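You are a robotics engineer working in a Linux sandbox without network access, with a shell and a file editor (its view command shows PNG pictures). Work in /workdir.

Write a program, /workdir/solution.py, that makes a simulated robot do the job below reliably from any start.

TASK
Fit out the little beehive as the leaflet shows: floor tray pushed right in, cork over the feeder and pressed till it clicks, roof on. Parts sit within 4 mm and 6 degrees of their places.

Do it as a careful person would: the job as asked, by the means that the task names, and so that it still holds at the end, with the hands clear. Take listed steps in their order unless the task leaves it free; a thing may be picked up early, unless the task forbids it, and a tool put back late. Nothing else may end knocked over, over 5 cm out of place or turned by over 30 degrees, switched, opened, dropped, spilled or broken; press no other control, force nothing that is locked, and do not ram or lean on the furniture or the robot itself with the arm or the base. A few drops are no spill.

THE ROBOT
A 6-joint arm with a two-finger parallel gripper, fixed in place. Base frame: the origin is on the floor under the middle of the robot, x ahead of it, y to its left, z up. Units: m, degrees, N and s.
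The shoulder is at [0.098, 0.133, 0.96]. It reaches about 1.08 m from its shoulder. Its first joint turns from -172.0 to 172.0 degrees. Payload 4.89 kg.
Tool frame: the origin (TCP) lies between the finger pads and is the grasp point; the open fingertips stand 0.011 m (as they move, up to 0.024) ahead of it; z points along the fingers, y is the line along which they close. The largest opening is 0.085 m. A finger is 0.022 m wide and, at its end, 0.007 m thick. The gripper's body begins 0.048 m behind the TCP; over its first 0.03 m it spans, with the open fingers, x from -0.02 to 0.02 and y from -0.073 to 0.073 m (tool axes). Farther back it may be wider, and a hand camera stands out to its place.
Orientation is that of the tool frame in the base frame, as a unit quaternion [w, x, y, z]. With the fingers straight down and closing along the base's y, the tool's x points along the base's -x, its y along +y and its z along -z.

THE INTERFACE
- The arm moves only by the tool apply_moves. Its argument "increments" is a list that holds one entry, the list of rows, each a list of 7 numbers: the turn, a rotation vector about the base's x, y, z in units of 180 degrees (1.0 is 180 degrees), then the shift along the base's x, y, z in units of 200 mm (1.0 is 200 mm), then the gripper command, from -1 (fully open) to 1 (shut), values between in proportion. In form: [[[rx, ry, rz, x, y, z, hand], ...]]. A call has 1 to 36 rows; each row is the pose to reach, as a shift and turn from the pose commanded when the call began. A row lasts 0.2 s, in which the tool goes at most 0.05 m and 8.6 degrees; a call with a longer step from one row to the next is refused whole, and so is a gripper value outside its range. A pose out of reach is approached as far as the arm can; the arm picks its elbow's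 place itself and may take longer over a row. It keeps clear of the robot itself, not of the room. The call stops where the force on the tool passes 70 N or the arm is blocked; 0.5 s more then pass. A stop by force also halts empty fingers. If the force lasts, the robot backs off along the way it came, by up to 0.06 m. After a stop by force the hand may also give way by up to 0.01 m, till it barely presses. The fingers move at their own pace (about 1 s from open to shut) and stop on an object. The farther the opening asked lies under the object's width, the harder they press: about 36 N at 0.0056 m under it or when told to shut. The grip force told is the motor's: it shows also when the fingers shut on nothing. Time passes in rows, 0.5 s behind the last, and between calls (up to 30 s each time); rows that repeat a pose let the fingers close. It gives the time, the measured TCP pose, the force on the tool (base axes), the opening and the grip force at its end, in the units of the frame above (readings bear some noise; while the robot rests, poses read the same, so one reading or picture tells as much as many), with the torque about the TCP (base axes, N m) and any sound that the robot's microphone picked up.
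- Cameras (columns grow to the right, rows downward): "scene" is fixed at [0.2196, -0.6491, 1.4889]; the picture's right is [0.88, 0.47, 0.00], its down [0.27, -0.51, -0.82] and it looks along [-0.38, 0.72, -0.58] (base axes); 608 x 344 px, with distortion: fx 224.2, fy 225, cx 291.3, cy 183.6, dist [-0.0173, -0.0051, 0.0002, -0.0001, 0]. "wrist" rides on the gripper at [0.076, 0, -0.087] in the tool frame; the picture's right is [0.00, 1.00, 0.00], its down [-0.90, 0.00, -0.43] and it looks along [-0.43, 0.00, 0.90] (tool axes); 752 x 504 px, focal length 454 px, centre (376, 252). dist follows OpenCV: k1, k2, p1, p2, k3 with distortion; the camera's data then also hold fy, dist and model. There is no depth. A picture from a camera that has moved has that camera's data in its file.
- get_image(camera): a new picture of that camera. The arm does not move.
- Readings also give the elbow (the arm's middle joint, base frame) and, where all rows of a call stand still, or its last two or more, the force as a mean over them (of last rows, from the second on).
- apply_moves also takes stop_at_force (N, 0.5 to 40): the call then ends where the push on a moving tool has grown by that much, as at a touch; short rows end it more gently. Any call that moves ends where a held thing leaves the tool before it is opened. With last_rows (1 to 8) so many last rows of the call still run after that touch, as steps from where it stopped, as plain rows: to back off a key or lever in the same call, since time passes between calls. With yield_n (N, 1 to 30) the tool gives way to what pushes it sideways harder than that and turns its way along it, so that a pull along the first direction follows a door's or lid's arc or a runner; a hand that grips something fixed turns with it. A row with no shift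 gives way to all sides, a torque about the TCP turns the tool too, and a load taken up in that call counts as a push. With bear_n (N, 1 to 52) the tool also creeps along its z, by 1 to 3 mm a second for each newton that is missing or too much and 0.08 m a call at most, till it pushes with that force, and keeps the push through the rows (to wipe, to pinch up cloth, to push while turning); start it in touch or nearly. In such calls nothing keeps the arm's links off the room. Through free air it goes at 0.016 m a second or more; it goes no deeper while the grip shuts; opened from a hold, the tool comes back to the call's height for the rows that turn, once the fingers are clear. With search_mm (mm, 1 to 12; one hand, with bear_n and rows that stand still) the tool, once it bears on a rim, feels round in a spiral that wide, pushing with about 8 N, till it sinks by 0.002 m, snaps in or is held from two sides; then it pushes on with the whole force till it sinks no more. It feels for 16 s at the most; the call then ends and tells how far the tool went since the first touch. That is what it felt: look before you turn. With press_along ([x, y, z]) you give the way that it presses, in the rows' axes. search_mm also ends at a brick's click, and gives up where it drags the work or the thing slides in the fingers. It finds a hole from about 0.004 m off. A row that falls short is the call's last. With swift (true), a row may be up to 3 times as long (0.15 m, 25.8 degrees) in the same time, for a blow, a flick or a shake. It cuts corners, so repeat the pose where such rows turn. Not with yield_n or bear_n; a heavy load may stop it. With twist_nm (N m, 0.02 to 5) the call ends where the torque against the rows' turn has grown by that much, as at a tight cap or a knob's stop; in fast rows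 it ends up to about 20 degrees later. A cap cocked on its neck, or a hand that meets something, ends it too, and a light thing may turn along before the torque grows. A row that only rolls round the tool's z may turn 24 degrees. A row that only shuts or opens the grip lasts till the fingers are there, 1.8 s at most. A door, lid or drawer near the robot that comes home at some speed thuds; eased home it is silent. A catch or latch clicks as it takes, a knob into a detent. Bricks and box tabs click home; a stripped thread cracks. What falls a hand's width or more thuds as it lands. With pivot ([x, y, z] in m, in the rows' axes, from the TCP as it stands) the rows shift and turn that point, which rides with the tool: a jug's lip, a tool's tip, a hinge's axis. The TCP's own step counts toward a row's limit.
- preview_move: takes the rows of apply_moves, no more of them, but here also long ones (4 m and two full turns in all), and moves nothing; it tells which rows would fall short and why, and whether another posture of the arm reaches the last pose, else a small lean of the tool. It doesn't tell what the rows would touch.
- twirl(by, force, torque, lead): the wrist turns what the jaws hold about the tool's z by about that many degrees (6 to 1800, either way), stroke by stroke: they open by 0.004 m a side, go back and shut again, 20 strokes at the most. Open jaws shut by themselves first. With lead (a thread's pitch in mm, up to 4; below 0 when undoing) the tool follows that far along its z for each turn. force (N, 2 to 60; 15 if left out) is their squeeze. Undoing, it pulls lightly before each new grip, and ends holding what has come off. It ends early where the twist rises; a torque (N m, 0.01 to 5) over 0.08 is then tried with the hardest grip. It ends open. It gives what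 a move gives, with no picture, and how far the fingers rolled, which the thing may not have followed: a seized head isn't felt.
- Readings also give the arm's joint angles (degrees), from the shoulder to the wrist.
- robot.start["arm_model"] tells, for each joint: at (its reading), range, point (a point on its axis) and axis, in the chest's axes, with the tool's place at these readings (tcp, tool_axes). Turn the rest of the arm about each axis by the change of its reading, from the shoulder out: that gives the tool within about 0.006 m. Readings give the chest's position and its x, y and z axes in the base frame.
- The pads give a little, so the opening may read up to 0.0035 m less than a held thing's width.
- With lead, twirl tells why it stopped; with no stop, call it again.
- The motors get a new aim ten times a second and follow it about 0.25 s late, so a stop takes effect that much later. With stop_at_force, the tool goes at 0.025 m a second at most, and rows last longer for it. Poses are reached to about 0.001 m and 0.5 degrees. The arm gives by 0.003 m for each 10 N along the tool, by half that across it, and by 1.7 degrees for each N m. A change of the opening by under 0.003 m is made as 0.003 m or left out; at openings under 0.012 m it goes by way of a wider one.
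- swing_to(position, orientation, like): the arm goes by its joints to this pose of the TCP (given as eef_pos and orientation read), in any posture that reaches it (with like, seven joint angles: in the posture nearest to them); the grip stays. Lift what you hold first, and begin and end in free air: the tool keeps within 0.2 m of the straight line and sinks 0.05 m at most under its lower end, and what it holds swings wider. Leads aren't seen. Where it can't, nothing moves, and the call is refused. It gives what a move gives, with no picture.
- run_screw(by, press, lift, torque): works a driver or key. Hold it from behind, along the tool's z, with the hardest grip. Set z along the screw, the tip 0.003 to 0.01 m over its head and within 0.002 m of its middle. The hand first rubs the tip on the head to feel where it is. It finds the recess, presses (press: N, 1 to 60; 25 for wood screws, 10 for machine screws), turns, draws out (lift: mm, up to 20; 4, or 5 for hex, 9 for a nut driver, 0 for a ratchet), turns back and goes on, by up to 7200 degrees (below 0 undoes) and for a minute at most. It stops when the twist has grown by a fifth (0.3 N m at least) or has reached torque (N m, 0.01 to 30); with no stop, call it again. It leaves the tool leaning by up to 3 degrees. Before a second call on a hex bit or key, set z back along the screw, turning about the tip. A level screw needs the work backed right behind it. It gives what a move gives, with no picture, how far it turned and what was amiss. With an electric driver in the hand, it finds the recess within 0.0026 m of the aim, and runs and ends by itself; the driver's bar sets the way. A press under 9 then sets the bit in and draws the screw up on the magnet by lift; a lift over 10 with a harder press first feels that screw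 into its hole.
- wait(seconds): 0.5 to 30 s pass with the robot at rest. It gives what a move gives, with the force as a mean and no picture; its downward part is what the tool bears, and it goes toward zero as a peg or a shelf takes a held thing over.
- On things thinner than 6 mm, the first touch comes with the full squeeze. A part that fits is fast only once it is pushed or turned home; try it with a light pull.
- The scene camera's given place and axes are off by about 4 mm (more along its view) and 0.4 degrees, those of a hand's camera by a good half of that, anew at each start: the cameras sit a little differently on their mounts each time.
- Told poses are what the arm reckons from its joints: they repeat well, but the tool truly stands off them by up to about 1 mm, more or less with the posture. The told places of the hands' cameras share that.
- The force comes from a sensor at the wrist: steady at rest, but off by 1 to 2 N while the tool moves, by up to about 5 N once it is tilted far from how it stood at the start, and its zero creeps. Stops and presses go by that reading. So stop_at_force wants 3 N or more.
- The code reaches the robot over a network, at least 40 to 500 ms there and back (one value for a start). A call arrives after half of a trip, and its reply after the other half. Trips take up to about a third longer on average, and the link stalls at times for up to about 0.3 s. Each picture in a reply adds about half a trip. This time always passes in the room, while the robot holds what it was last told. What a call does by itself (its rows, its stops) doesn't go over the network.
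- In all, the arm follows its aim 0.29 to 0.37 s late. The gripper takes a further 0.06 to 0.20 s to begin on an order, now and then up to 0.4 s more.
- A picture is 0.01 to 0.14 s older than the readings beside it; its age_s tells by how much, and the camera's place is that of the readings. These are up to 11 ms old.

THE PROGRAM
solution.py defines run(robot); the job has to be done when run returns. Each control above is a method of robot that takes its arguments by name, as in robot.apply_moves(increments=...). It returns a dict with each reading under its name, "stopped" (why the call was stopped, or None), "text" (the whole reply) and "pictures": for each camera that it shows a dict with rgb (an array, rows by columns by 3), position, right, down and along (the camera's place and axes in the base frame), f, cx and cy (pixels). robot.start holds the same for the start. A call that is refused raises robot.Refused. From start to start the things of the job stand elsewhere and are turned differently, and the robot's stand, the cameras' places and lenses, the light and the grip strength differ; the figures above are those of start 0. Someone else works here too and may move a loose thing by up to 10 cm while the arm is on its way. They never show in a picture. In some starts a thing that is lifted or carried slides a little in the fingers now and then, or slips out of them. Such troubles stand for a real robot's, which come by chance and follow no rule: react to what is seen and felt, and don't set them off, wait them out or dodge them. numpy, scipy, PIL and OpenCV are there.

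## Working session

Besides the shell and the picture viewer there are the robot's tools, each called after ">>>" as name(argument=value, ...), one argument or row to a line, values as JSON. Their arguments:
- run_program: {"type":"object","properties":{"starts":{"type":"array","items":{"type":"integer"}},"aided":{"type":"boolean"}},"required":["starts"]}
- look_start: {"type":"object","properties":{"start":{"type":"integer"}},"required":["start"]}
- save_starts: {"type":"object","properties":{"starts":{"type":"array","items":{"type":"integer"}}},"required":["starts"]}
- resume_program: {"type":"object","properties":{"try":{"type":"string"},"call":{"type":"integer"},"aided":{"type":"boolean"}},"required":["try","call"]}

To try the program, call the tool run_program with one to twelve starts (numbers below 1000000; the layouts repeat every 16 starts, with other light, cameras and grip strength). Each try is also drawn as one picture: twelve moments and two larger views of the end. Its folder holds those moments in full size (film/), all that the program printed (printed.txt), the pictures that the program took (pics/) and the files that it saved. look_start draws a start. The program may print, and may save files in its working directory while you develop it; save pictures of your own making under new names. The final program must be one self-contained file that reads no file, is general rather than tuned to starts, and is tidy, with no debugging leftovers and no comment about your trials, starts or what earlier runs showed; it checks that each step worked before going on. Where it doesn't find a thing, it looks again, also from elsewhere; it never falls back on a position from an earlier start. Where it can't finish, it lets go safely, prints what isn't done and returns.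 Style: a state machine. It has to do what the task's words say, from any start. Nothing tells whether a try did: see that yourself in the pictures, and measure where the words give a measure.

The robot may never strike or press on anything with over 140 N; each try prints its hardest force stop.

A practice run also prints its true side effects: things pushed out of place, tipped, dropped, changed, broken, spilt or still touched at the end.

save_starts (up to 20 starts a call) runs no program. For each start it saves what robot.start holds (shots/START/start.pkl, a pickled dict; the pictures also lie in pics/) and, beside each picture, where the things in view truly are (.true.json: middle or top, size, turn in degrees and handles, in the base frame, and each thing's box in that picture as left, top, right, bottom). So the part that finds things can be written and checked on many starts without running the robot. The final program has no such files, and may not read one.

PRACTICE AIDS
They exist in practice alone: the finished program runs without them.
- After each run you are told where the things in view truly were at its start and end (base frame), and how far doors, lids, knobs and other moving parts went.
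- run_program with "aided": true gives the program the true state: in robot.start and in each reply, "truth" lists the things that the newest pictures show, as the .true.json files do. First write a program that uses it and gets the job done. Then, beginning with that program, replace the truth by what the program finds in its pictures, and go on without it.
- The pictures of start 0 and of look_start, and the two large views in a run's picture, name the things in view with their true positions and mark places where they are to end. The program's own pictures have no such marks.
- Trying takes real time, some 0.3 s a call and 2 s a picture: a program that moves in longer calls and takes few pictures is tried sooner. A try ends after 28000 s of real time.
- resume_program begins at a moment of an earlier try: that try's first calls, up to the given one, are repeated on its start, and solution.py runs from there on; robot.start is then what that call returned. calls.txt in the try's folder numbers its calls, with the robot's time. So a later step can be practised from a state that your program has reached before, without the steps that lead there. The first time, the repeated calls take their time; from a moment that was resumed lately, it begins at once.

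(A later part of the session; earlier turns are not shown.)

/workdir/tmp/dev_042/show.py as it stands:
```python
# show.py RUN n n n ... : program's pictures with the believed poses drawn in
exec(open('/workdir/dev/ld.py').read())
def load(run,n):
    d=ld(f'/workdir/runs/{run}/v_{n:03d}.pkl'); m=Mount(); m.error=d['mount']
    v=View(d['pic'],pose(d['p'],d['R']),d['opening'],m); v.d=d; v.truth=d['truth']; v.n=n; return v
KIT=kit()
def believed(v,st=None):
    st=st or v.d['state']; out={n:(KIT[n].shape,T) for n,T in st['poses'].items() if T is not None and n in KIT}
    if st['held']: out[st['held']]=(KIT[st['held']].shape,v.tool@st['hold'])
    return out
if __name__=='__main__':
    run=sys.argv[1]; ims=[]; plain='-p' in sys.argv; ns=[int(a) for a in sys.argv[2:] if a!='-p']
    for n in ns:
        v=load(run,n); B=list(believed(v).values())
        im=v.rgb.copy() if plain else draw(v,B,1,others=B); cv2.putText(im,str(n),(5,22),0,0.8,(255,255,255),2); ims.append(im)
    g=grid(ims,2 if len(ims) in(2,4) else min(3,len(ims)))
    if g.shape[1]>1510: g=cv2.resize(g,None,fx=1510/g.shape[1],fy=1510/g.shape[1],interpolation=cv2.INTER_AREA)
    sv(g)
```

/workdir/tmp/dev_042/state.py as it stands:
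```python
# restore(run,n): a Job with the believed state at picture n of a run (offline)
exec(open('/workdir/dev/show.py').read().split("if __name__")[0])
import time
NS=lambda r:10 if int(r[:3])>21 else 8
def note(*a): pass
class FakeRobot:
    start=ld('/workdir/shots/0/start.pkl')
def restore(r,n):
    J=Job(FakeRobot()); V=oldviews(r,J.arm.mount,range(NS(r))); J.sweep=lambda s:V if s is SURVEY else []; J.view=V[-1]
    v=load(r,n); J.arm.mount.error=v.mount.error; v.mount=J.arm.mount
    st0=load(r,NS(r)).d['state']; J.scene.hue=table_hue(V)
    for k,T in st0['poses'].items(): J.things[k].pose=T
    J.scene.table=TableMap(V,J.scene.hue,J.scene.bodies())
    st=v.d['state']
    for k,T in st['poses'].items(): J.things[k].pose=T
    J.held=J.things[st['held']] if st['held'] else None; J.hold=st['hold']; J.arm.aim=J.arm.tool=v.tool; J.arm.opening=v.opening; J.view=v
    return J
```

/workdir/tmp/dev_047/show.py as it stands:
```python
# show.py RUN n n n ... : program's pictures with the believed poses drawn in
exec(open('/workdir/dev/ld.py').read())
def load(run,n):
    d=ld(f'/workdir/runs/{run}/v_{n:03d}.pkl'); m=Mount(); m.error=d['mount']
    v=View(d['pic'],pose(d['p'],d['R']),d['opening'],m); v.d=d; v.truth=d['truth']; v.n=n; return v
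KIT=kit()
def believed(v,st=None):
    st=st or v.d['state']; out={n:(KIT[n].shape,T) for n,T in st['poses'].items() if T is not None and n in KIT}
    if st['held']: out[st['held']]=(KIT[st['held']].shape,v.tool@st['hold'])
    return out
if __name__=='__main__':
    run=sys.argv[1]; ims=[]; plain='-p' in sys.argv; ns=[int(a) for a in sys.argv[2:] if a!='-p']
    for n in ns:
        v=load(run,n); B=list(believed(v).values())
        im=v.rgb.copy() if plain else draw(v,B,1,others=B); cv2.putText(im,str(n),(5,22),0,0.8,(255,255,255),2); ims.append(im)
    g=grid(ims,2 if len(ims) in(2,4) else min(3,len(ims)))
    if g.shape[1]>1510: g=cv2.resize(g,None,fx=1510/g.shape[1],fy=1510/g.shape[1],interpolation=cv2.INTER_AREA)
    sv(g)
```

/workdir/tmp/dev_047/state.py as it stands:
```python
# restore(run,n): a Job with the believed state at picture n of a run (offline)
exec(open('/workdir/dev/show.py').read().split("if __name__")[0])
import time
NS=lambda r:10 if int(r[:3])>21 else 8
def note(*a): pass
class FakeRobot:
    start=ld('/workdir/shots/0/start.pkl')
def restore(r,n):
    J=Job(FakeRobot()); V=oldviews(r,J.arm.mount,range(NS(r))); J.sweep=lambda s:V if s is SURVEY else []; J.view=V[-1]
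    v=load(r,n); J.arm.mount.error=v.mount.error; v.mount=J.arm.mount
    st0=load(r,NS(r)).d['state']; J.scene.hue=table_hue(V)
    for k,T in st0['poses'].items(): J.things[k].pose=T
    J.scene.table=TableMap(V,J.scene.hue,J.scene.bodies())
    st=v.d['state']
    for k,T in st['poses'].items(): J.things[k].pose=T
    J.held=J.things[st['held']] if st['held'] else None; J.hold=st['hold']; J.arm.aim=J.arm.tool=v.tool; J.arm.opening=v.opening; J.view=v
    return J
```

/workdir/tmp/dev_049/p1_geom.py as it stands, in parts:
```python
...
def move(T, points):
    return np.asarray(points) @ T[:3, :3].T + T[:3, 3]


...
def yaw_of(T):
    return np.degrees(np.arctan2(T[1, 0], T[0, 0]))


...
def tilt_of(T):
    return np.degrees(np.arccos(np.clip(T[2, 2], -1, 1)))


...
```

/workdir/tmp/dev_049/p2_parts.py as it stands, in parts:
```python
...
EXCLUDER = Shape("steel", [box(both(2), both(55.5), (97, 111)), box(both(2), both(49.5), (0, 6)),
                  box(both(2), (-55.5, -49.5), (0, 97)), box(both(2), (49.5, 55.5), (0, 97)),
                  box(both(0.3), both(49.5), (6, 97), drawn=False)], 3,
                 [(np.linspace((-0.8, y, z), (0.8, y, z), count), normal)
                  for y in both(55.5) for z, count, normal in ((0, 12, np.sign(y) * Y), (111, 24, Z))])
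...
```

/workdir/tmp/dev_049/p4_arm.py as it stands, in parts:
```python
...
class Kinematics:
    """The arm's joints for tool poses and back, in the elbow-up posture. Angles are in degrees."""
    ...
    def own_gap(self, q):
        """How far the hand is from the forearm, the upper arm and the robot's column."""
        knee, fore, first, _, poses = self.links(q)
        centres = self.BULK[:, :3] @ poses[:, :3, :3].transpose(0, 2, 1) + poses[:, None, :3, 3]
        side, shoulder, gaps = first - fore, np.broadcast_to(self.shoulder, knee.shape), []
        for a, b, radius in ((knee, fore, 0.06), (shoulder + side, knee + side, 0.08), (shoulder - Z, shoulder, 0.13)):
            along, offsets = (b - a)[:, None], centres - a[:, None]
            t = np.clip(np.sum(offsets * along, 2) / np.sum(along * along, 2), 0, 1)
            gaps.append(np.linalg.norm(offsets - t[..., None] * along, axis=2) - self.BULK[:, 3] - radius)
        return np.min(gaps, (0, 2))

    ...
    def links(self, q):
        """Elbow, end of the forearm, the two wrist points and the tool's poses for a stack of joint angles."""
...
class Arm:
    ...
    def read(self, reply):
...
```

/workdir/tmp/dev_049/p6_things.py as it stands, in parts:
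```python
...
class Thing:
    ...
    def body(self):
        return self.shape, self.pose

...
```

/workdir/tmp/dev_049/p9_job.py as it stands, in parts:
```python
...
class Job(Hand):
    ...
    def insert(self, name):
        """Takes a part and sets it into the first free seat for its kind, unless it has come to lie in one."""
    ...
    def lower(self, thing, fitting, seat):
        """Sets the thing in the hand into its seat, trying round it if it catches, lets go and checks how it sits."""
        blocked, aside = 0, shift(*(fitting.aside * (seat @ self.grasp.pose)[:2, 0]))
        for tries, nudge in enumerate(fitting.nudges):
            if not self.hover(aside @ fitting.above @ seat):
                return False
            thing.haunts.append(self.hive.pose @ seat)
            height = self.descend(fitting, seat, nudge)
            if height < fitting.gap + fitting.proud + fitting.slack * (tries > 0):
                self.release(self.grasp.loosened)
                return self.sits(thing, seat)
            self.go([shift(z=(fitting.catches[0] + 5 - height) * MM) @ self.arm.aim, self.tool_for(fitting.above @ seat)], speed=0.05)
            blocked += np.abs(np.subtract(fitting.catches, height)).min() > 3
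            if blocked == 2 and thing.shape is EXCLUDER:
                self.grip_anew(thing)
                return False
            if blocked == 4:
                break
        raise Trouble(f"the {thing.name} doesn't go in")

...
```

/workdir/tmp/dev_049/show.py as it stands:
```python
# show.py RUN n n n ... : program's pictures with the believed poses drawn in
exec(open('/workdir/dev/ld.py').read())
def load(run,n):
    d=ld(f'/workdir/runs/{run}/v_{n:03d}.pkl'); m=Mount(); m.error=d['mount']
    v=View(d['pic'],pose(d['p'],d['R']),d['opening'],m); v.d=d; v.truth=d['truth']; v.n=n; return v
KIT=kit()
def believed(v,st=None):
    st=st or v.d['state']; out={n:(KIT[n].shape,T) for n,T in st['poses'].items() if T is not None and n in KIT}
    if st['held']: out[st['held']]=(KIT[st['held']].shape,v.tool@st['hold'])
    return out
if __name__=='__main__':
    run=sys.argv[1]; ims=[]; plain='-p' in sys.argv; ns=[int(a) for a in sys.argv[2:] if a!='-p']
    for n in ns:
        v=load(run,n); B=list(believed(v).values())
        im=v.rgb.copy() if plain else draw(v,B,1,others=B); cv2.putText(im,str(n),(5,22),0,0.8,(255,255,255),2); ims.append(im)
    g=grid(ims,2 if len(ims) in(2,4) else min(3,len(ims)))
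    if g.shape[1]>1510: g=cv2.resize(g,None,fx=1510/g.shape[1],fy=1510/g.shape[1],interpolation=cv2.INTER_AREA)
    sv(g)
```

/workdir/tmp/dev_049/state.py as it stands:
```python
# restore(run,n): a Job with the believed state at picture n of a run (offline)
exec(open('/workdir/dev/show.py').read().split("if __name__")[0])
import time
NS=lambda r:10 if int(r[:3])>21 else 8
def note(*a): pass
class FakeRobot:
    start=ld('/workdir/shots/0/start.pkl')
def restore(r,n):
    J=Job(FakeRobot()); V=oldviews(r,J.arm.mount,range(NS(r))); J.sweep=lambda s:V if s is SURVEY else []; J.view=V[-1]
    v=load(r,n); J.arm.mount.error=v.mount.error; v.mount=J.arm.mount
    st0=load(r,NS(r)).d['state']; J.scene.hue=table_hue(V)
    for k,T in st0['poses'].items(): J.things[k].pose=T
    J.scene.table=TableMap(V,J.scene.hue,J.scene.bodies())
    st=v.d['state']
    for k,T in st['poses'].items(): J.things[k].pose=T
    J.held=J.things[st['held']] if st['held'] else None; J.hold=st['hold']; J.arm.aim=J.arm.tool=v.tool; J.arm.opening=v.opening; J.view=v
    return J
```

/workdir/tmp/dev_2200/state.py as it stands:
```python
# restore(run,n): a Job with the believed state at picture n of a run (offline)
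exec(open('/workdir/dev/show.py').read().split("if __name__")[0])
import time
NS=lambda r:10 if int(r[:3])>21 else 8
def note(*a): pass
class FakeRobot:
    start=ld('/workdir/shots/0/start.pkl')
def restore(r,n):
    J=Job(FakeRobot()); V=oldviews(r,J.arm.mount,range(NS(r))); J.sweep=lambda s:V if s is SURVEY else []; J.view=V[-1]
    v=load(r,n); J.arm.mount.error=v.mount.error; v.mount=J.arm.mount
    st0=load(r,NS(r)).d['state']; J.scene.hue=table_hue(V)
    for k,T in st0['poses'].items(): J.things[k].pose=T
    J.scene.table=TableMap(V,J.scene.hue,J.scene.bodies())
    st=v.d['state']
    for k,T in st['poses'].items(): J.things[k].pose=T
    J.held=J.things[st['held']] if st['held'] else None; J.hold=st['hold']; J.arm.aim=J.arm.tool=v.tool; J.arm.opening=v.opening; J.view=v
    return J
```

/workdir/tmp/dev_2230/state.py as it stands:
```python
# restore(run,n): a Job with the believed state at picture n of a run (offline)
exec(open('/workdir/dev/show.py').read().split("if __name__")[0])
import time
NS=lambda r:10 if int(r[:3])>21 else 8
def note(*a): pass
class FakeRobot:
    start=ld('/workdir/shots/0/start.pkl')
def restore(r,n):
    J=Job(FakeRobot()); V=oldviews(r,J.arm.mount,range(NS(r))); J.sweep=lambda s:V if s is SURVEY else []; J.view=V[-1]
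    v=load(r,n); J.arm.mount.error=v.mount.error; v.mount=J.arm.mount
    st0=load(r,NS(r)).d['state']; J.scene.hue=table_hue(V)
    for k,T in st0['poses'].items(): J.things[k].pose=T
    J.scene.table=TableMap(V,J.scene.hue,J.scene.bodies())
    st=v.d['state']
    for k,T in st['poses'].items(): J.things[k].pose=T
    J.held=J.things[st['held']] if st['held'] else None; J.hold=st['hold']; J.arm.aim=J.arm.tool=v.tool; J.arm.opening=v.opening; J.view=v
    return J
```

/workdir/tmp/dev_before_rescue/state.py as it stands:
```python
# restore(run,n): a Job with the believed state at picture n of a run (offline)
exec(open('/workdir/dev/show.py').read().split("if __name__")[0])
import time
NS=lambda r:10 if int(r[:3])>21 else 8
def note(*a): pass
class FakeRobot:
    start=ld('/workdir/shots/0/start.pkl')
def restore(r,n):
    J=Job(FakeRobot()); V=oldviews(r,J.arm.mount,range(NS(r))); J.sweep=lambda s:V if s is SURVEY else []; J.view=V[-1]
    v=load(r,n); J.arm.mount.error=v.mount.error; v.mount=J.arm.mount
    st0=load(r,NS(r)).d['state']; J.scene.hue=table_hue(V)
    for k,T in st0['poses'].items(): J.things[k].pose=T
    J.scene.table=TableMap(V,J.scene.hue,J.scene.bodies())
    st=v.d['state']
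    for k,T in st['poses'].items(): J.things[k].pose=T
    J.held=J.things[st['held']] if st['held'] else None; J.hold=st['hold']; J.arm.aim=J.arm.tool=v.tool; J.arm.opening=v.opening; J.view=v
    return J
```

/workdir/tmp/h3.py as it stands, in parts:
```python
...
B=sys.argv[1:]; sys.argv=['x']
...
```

```bash
cd /workdir && python3 dev/show.py 049_start167 53 56 57 69; cat > tmp/t1.py <<'E'
exec(open('/workdir/dev/state.py').read())
r='049_start167'
for n in (53,55,56,57,58,63,69,133):
    v=load(r,n); st=v.d['state']; B=believed(v)
    for t in v.truth:
        if 'exclu' in t['name']: print(n,t['centre'],t['yaw'],t.get('tilt'),t.get('foot_top_z'),np.round(move(B['excluder'][1],EXCLUDER.middle),4),round(yaw_of(B['excluder'][1]),1),round(tilt_of(B['excluder'][1]),1))
        if 'hive body' in t['name']: print('    hive',t['centre'],t['yaw'],np.round(move(B['hive'][1],(0,-0.015,0.073)),4),round(yaw_of(B['hive'][1]),1))
E
python3 tmp/t1.py
```

```text
    hive [0.587, 0.221, 0.813] 69.0 [0.5871 0.221  0.8127] 69.0
53 [0.777, -0.076, 0.823] -45.0 0 [0.768, 0.879] [ 0.7768 -0.0755  0.8235] -45.2 0.1
    hive [0.587, 0.221, 0.813] 69.0 [0.5872 0.2211 0.8129] 69.0
55 [0.777, -0.076, 0.823] -45.0 0 [0.768, 0.879] [ 0.7769 -0.076   0.8234] -45.1 0.9
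    hive [0.587, 0.221, 0.813] 69.0 [0.5872 0.2211 0.8129] 69.0
56 [0.777, -0.076, 0.848] -45.0 0 [0.793, 0.904] [ 0.7769 -0.0761  0.8481] -45.1 0.9
    hive [0.587, 0.221, 0.813] 69.0 [0.5872 0.2211 0.8129] 69.0
57 [0.631, 0.253, 0.949] 69.0 2 [0.892, 1.006] [0.6317 0.2525 0.9534] 69.1 0.3
    hive [0.587, 0.221, 0.813] 69.0 [0.5869 0.2213 0.8129] 69.0
58 [0.629, 0.254, 0.951] 69.0 3 [0.893, 1.009] [0.631 0.253 0.954] 69.0 0.3
    hive [0.587, 0.221, 0.813] 69.0 [0.5871 0.2212 0.813 ] 69.0
63 [0.628, 0.253, 0.951] 68.0 3 [0.892, 1.009] [0.6315 0.2522 0.954 ] 68.6 0.1
    hive [0.587, 0.221, 0.813] 69.0 [0.5871 0.2213 0.813 ] 69.0
69 [0.628, 0.253, 0.95] 69.0 4 [0.891, 1.009] [0.632  0.2528 0.9532] 69.2 0.0
    hive [0.587, 0.221, 0.813] 69.0 [0.587  0.2215 0.8131] 68.9
133 [0.632, 0.252, 0.954] -111.0 0 [0.898, 1.01] [0.6314 0.2528 0.9536] -111.3 0.3
```

View /workdir/tmp/o.png

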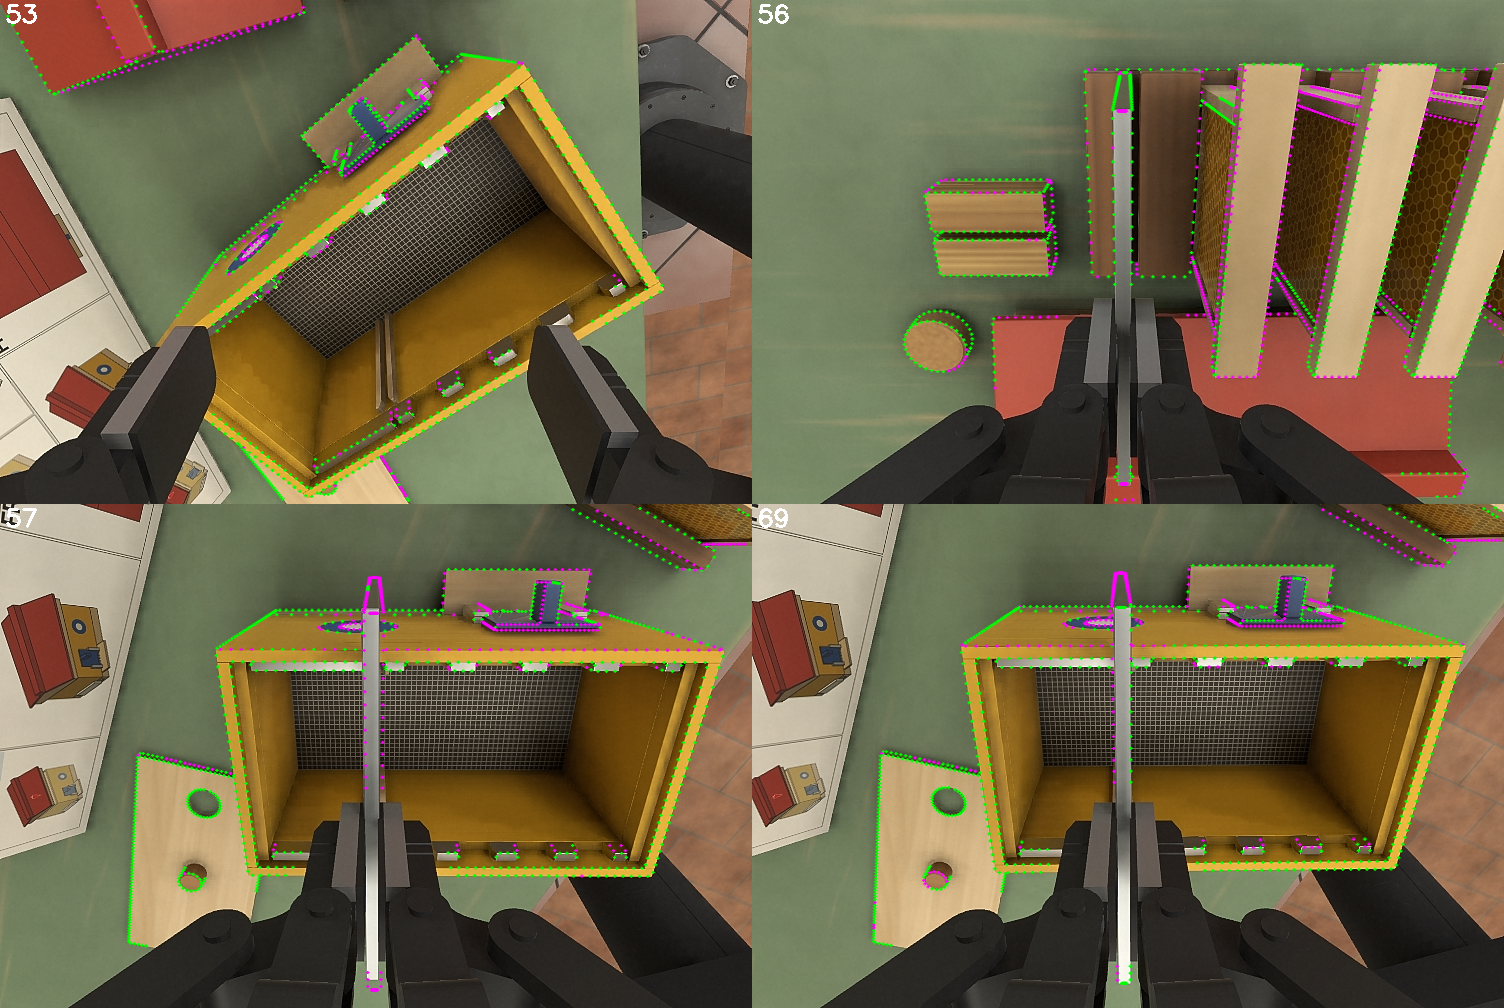

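```bash
cd /workdir && cat > tmp/t2.py <<'E'
exec(open('/workdir/dev/state.py').read())
import re
K=Kinematics(FakeRobot.start)
np.set_printoptions(precision=3,suppress=True,linewidth=200)
OK=[];BAD=[]
for f in sorted(glob.glob('/workdir/runs/*/replies.txt')):
    q=None
    for l in open(f):
        if l.startswith('joint angles'): q=np.delete(eval(l.split(':',1)[1]),2); OK.append(q)
        if "meet the robot's body" in l: BAD.append((f.split('/')[-2],q,l[50:160].strip()))
OK=np.array(OK); print(len(OK))
def feat(q):
    knee,fore,first,second,P=K.links(q)
    return [np.c_[np.linalg.norm((p-K.shoulder)[:,:2],axis=1),p[:,2]] for p in (fore,first,second,second+0.08*P[:,:3,2])]
for r,q,l in BAD:
    if r[:3]>'030': print(r,q,np.ravel(feat(q)),K.own_gap(q[None]))
F=feat(OK)
for nm,f in zip(('fore','first','second','hand'),F):
    print(nm,[(z,round(float(f[(f[:,1]>z)&(f[:,1]<z+0.05),0].min(initial=9)),3)) for z in (0.65,0.7,0.75,0.8,0.85,0.9,0.95,1.0,1.05)])
print(K.shoulder)
E
python3 tmp/t2.py
```

```text
40790
036_start123 [ 36.9 -20.4 128.2 107.6  90.2  -1.8] [0.225 1.239 0.262 1.239 0.352 1.238 0.351 1.158] [0.099]
036_start123 [ 36.8 -20.4 128.3 107.7  90.1  -1.9] [0.225 1.238 0.262 1.238 0.351 1.238 0.351 1.158] [0.099]
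036_start123 [ 36.8 -20.4 128.3 107.7  90.1  -1.9] [0.225 1.238 0.262 1.238 0.351 1.238 0.351 1.158] [0.099]
036_start123 [ 36.8 -20.4 128.3 107.7  90.1  -1.9] [0.225 1.238 0.262 1.238 0.351 1.238 0.351 1.158] [0.099]
036_start123 [ 36.8 -20.4 128.3 107.7  90.1  -1.9] [0.225 1.238 0.262 1.238 0.351 1.238 0.351 1.158] [0.099]
036_start123 [ 36.8 -20.4 128.3 107.7  90.1  -1.9] [0.225 1.238 0.262 1.238 0.351 1.238 0.351 1.158] [0.099]
036_start123 [ 36.8 -20.4 128.3 107.7  90.1  -1.9] [0.225 1.238 0.262 1.238 0.351 1.238 0.351 1.158] [0.099]
036_start123 [ 36.8 -20.4 128.3 107.7  90.1  -1.9] [0.225 1.238 0.262 1.238 0.351 1.238 0.351 1.158] [0.099]
036_start123 [ 36.8 -20.4 128.3 107.7  90.1  -1.9] [0.225 1.238 0.262 1.238 0.351 1.238 0.351 1.158] [0.099]
036_start123 [ 36.8 -20.4 128.3 107.7  90.1  -1.9] [0.225 1.238 0.262 1.238 0.351 1.238 0.351 1.158] [0.099]
036_start123 [ 36.8 -20.4 128.3 107.7  90.1  -1.9] [0.225 1.238 0.262 1.238 0.351 1.238 0.351 1.158] [0.099]
036_start123 [ 36.8 -20.4 128.3 107.7  90.1  -1.9] [0.225 1.238 0.262 1.238 0.351 1.238 0.351 1.158] [0.099]
036_start123 [ 36.8 -20.4 128.3 107.7  90.1  -1.9] [0.225 1.238 0.262 1.238 0.351 1.238 0.351 1.158] [0.099]
036_start123 [ 36.8 -20.4 128.3 107.7  90.1  -1.9] [0.225 1.238 0.262 1.238 0.351 1.238 0.351 1.158] [0.099]
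036_start123 [ 36.8 -20.4 128.3 107.7  90.1  -1.9] [0.225 1.238 0.262 1.238 0.351 1.238 0.351 1.158] [0.099]
049_start167 [-60.1  50.3 136.4  96.3  62.3  89.7] [0.281 0.842 0.312 0.842 0.311 0.742 0.271 0.743] [0.076]
049_start167 [-60.   50.5 136.2  96.4  62.1  89.8] [0.282 0.841 0.312 0.841 0.312 0.741 0.272 0.741] [0.078]
049_start167 [-59.   50.1 137.2  97.7  61.2 -89.8] [0.276 0.844 0.307 0.844 0.308 0.744 0.269 0.743] [0.029]
049_start167 [-77.6  47.2 141.7  97.9  56.   90.6] [0.251 0.862 0.285 0.862 0.283 0.762 0.256 0.763] [0.076]
049_start167 [-77.4  47.  141.6  97.8  55.7 -89.3] [0.252 0.862 0.286 0.862 0.284 0.762 0.257 0.763] [0.026]
fore [(0.65, 9.0), (0.7, 9.0), (0.75, 9.0), (0.8, 0.276), (0.85, 0.251), (0.9, 0.245), (0.95, 0.221), (1.0, 0.208), (1.05, 0.162)]
first [(0.65, 9.0), (0.7, 9.0), (0.75, 9.0), (0.8, 0.307), (0.85, 0.285), (0.9, 0.279), (0.95, 0.258), (1.0, 0.248), (1.05, 0.21)]
second [(0.65, 9.0), (0.7, 0.221), (0.75, 0.283), (0.8, 0.337), (0.85, 0.283), (0.9, 0.34), (0.95, 0.367), (1.0, 0.337), (1.05, 0.294)]
hand [(0.65, 9.0), (0.7, 0.193), (0.75, 0.256), (0.8, 0.339), (0.85, 0.256), (0.9, 0.368), (0.95, 0.372), (1.0, 0.331), (1.05, 0.32)]
[ 0.06 -0.    0.96]
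```

```bash
cd /workdir && cat >> tmp/t2.py <<'E'
P=K.links(OK)[-1]
C=np.array([(0,0,-0.2),(0,0,-0.125),(0,0,-0.055),(0,0,0.005)])@P[:,:3,:3].transpose(0,2,1)+P[:,None,:3,3]
d=np.linalg.norm(C[...,:2],axis=2)
for z in np.arange(0.7,1.3,0.05):
    m=(C[...,2]>z)&(C[...,2]<z+0.05); print(round(z,2),np.sort(d[m])[:30:2])
E
python3 tmp/t2.py | tail -13
```

```text
0.7 [0.24  0.256 0.258 0.258 0.259 0.26  0.261 0.262 0.263 0.273 0.275 0.277 0.277 0.278 0.279]
0.75 [0.306 0.314 0.316 0.331 0.337 0.34  0.353 0.357 0.408 0.411 0.416 0.417 0.417 0.417 0.418]
0.8 [0.399 0.399 0.4   0.4   0.4   0.4   0.4   0.4   0.4   0.401 0.401 0.401 0.401 0.401 0.401]
0.85 [0.306 0.31  0.314 0.316 0.317 0.318 0.318 0.327 0.34  0.343 0.399 0.4   0.4   0.4   0.4  ]
0.9 [0.361 0.367 0.379 0.401 0.404 0.404 0.407 0.413 0.418 0.418 0.42  0.421 0.422 0.422 0.422]
0.95 [0.362 0.367 0.38  0.385 0.385 0.385 0.385 0.385 0.385 0.385 0.402 0.407 0.412 0.415 0.42 ]
1.0 [0.366 0.367 0.38  0.381 0.384 0.386 0.39  0.401 0.402 0.404 0.404 0.406 0.406 0.407 0.409]
1.05 [0.363 0.367 0.369 0.382 0.385 0.385 0.385 0.385 0.385 0.385 0.385 0.385 0.386 0.39  0.392]
1.1 [0.363 0.365 0.366 0.367 0.376 0.38  0.382 0.385 0.385 0.385 0.385 0.385 0.385 0.385 0.386]
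1.15 [0.331 0.334 0.334 0.357 0.358 0.361 0.367 0.379 0.385 0.385 0.385 0.385 0.385 0.385 0.385]
1.2 [0.367 0.367 0.382 0.386 0.387 0.391 0.391 0.393 0.402 0.404 0.406 0.407 0.41  0.41  0.412]
1.25 [0.333 0.358 0.361 0.396 0.398 0.42  0.431 0.431 0.432 0.444 0.447 0.447 0.447 0.447 0.449]
1.3 [0.45  0.48  0.497 0.507 0.514 0.519 0.521 0.524 0.541 0.543 0.546 0.548 0.56  0.561 0.564]
```

```bash
cd /workdir && cat > tmp/e.py <<'E'
import sys; sys.path.insert(0,'dev'); from ed import *
sub('p4_arm.py','''        for a, b, radius in ((knee, fore, 0.06), (shoulder + side, knee + side, 0.08), (shoulder - Z, shoulder, 0.13)):
''','''        foot = 0 * shoulder
        for a, b, radius in ((knee, fore, 0.06), (shoulder + side, knee + side, 0.08), (shoulder - Z, shoulder, 0.13),
                             (foot, foot + 0.8 * Z, 0.25)):
''')
sub('p4_arm.py','''"""How far the hand is from the forearm, the upper arm and the robot's column."""''','''"""How far the hand is from the forearm, the upper arm, and the robot's column and body."""''')
sub('p9_job.py','''            if blocked == 2 and thing.shape is EXCLUDER:
''','''            if thing.shape is EXCLUDER and (blocked == 2 or tries == 5):
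''')
E
python3 tmp/e.py; for s in 164 160 168; do echo "=== $s"; sed -n '/slipped/,$p' runs/049_start$s/log.txt | cut -c1-150 | grep "TROUBLE\|found\| lay \|drag\|clear\|grasp " | head -30; done
```

```text
=== 164
#83 v25 t205 TROUBLE the gate slipped out of the fingers
#99 v32 t256 found gate [432.7 168.1 742.8|37.6 70.0 105.8]
#103 v34 t289 grasp gate [0.0 7.9 61.4|83.7 -83.7 58.6] 0 [-0.005 -0.002  0.09 ]
#112 v37 t307 lay gate [400.0 272.0 740.0|-0.0 -26.6 178.0] [400.0 266.0 740.0|-0.0 -127.3 127.3]
#120 v39 t330 grasp gate [0.0 -24.2 81.7|-115.2 115.2 22.4] 0.316 [ 0.001 -0.083  0.034]
#139 v44 t371 grasp excluder [0.0 7.0 119.4|127.3 -127.3 0.0] 0 [-0.    0.    0.09]
#165 v49 t424 grasp feeder [0.0 0.0 106.5|180.0 0.0 0.0] 0 [-0.   -0.    0.09]
#187 v55 t472 grasp frame 1 [0.0 0.0 114.9|127.3 -127.3 0.0] 0.0875 [ 0.   -0.    0.09]
#206 v61 t510 grasp frame 2 [0.0 0.0 111.4|127.3 -127.3 0.0] 0 [ 0.   -0.    0.09]
#227 v67 t552 grasp frame 3 [0.0 0.0 111.4|127.3 -127.3 0.0] 0 [0.   0.   0.09]
#251 v73 t598 grasp frame 4 [0.0 0.0 118.4|127.3 -127.3 0.0] 0.175 [0.   0.   0.09]
#270 v78 t637 TROUBLE the frame 4 slipped out of the fingers
#286 v85 t685 found frame 4 [609.3 91.7 777.7|1.0 -2.2 53.0]
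#290 v87 t716 clear roof 0.02879
#290 v87 t716 grasp roof [0.0 0.0 85.3|0.0 180.0 0.0] 0 [ 0.   -0.    0.09]
#300 v90 t737 lay roof [340.0 560.0 740.0|0.0 0.0 30.0] [340.0 560.0 740.0|0.0 0.0 30.0]
#318 v96 t782 TROUBLE the frame 4 can't be taken
#324 v99 t798 grasp crown board [0.0 0.0 31.7|127.3 127.3 0.0] 0 [ 0.   -0.    0.09]
#346 v104 t842 grasp cork [0.0 0.0 31.1|23.5 178.5 0.0] 0 [-0.009  0.003  0.07 ]
#375 v112 t905 grasp roof [0.0 0.0 85.3|0.0 180.0 0.0] 0 [-0.   -0.    0.09]
=== 160
#129 v39 t329 TROUBLE the excluder slipped out of the fingers
#145 v46 t391 found excluder [809.3 32.9 763.0|-9.3 -22.3 -44.3]
#149 v48 t430 grasp excluder [0.0 7.0 119.4|127.3 -127.3 0.0] 2.333 [ 0.005 -0.005  0.09 ]
#160 v52 t454 lay excluder [490.0 440.0 740.0|0.0 0.0 0.0] [0.0 7.0 119.4|127.3 -127.3 0.0]
#183 v56 t504 grasp feeder [0.0 0.0 106.5|180.0 0.0 0.0] 0 [ 0.   -0.    0.09]
#202 v62 t547 grasp frame 1 [0.0 0.0 114.9|127.3 -127.3 0.0] 0.0875 [-0.   -0.    0.09]
#205 v63 t552 grasp frame 1 [0.0 0.0 114.9|127.3 -127.3 0.0] 0.0875 [-0.001  0.001  0.09 ]
#230 v69 t594 grasp frame 2 [0.0 0.0 111.4|127.3 127.3 0.0] 0 [-0.   -0.    0.09]
#233 v70 t600 grasp frame 2 [0.0 0.0 111.4|127.3 127.3 0.0] 0 [-0.003  0.003  0.09 ]
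#254 v76 t640 grasp frame 3 [0.0 0.0 111.4|127.3 127.3 0.0] 0 [-0.    0.    0.09]
#262 v78 t654 TROUBLE the frame 3 slipped out of the fingers
#278 v85 t702 found frame 3 [654.0 186.4 748.2|0.1 0.6 -44.8]
#282 v87 t735 grasp frame 3 [0.0 0.0 111.4|127.3 127.3 0.0] 0 [ 0.001 -0.     0.09 ]
#303 v93 t778 grasp frame 4 [0.0 0.0 118.4|127.3 127.3 0.0] 0.175 [0.   0.   0.09]
#306 v94 t784 grasp frame 4 [0.0 0.0 118.4|127.3 127.3 0.0] 0.175 [ 0.001 -0.001  0.09 ]
#323 v102 t830 found frame 4 [744.2 95.3 748.2|-0.6 -0.9 -44.8]
#323 v102 t830 grasp frame 4 [0.0 0.0 118.4|127.3 127.3 0.0] 0.175 [-0.001  0.001  0.09 ]
#344 v108 t894 grasp crown board [0.0 0.0 31.7|127.3 127.3 0.0] 0 [-0.    0.    0.09]
#364 v113 t932 grasp cork [0.0 0.0 31.1|142.8 109.6 -0.0] 0 [-0.    0.    0.09]
#391 v121 t992 grasp roof [0.0 0.0 85.3|180.0 0.0 0.0] 0 [-0.   -0.    0.09]
=== 168
#169 v53 t445 TROUBLE the feeder slipped out of the fingers
#185 v60 t494 found feeder [208.8 472.4 739.6|-0.1 0.0 129.8]
#189 v62 t521 grasp feeder [0.0 0.0 106.5|0.0 180.0 0.0] 0 [-0.    0.    0.09]
#199 v65 t545 TROUBLE the feeder slipped out of the fingers
#215 v72 t592 found feeder [422.5 323.0 739.8|0.2 0.1 -72.9]
#219 v74 t619 grasp feeder [0.0 0.0 106.5|180.0 0.0 0.0] 0 [ 0.   -0.    0.09]
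#238 v80 t665 grasp frame 1 [0.0 0.0 114.9|127.3 -127.3 0.0] 0.0875 [ 0.   -0.    0.09]
#251 v84 t695 TROUBLE the frame 1 slipped out of the fingers
#268 v91 t754 found frame 1 [568.5 217.5 776.9|-0.5 0.2 65.0]
#273 v94 t787 grasp frame 2 [0.0 0.0 111.4|127.3 127.3 0.0] 0 [ 0.   -0.    0.09]
#295 v100 t835 grasp frame 3 [0.0 0.0 111.4|127.3 -127.3 0.0] 0 [-0.   -0.    0.09]
#319 v106 t883 grasp frame 4 [0.0 0.0 118.4|127.3 -127.3 0.0] 0.175 [-0.    0.    0.09]
#343 v112 t930 grasp crown board [0.0 0.0 31.7|127.3 -127.3 0.0] 0 [-0.   -0.    0.09]
#361 v117 t971 grasp cork [0.0 0.0 31.1|23.5 178.5 0.0] 0 [ 0.   -0.    0.09]
#392 v126 t1035 grasp roof [0.0 0.0 85.3|0.0 180.0 0.0] 0 [-0.   -0.    0.09]
#400 v128 t1049 TROUBLE the fingers missed the roof
#416 v135 t1094 found roof [854.7 12.8 738.9|0.1 -0.0 -45.8]
#420 v137 t1123 grasp roof [0.0 0.0 85.3|180.0 0.0 0.0] 0 [-0.   -0.    0.09]
```

```bash
cd /workdir; ls; cat dev/tidy.sh; cat dev/build.sh; wc -l dev/p*_*.py
```

```text
__pycache__
dev
pics
runs
shots
solution.py
start0
tmp
#!/bin/bash
cd /workdir; cat dev/p[0-9]_*.py | grep -vE '^\s*note\(' > solution.py; python3 -m py_compile solution.py && wc -l solution.py; grep -n "note(" solution.py
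#!/bin/bash
cd /workdir; cat dev/p[0-9]_*.py "$@" > solution.py; python3 -m py_compile solution.py && wc -l solution.py
   233 dev/p1_geom.py
   125 dev/p2_parts.py
   250 dev/p3_view.py
   190 dev/p4_arm.py
   200 dev/p5_find.py
   258 dev/p6_things.py
   339 dev/p7_scene.py
   504 dev/p8_skills.py
   483 dev/p9_job.py
  2582 total
```

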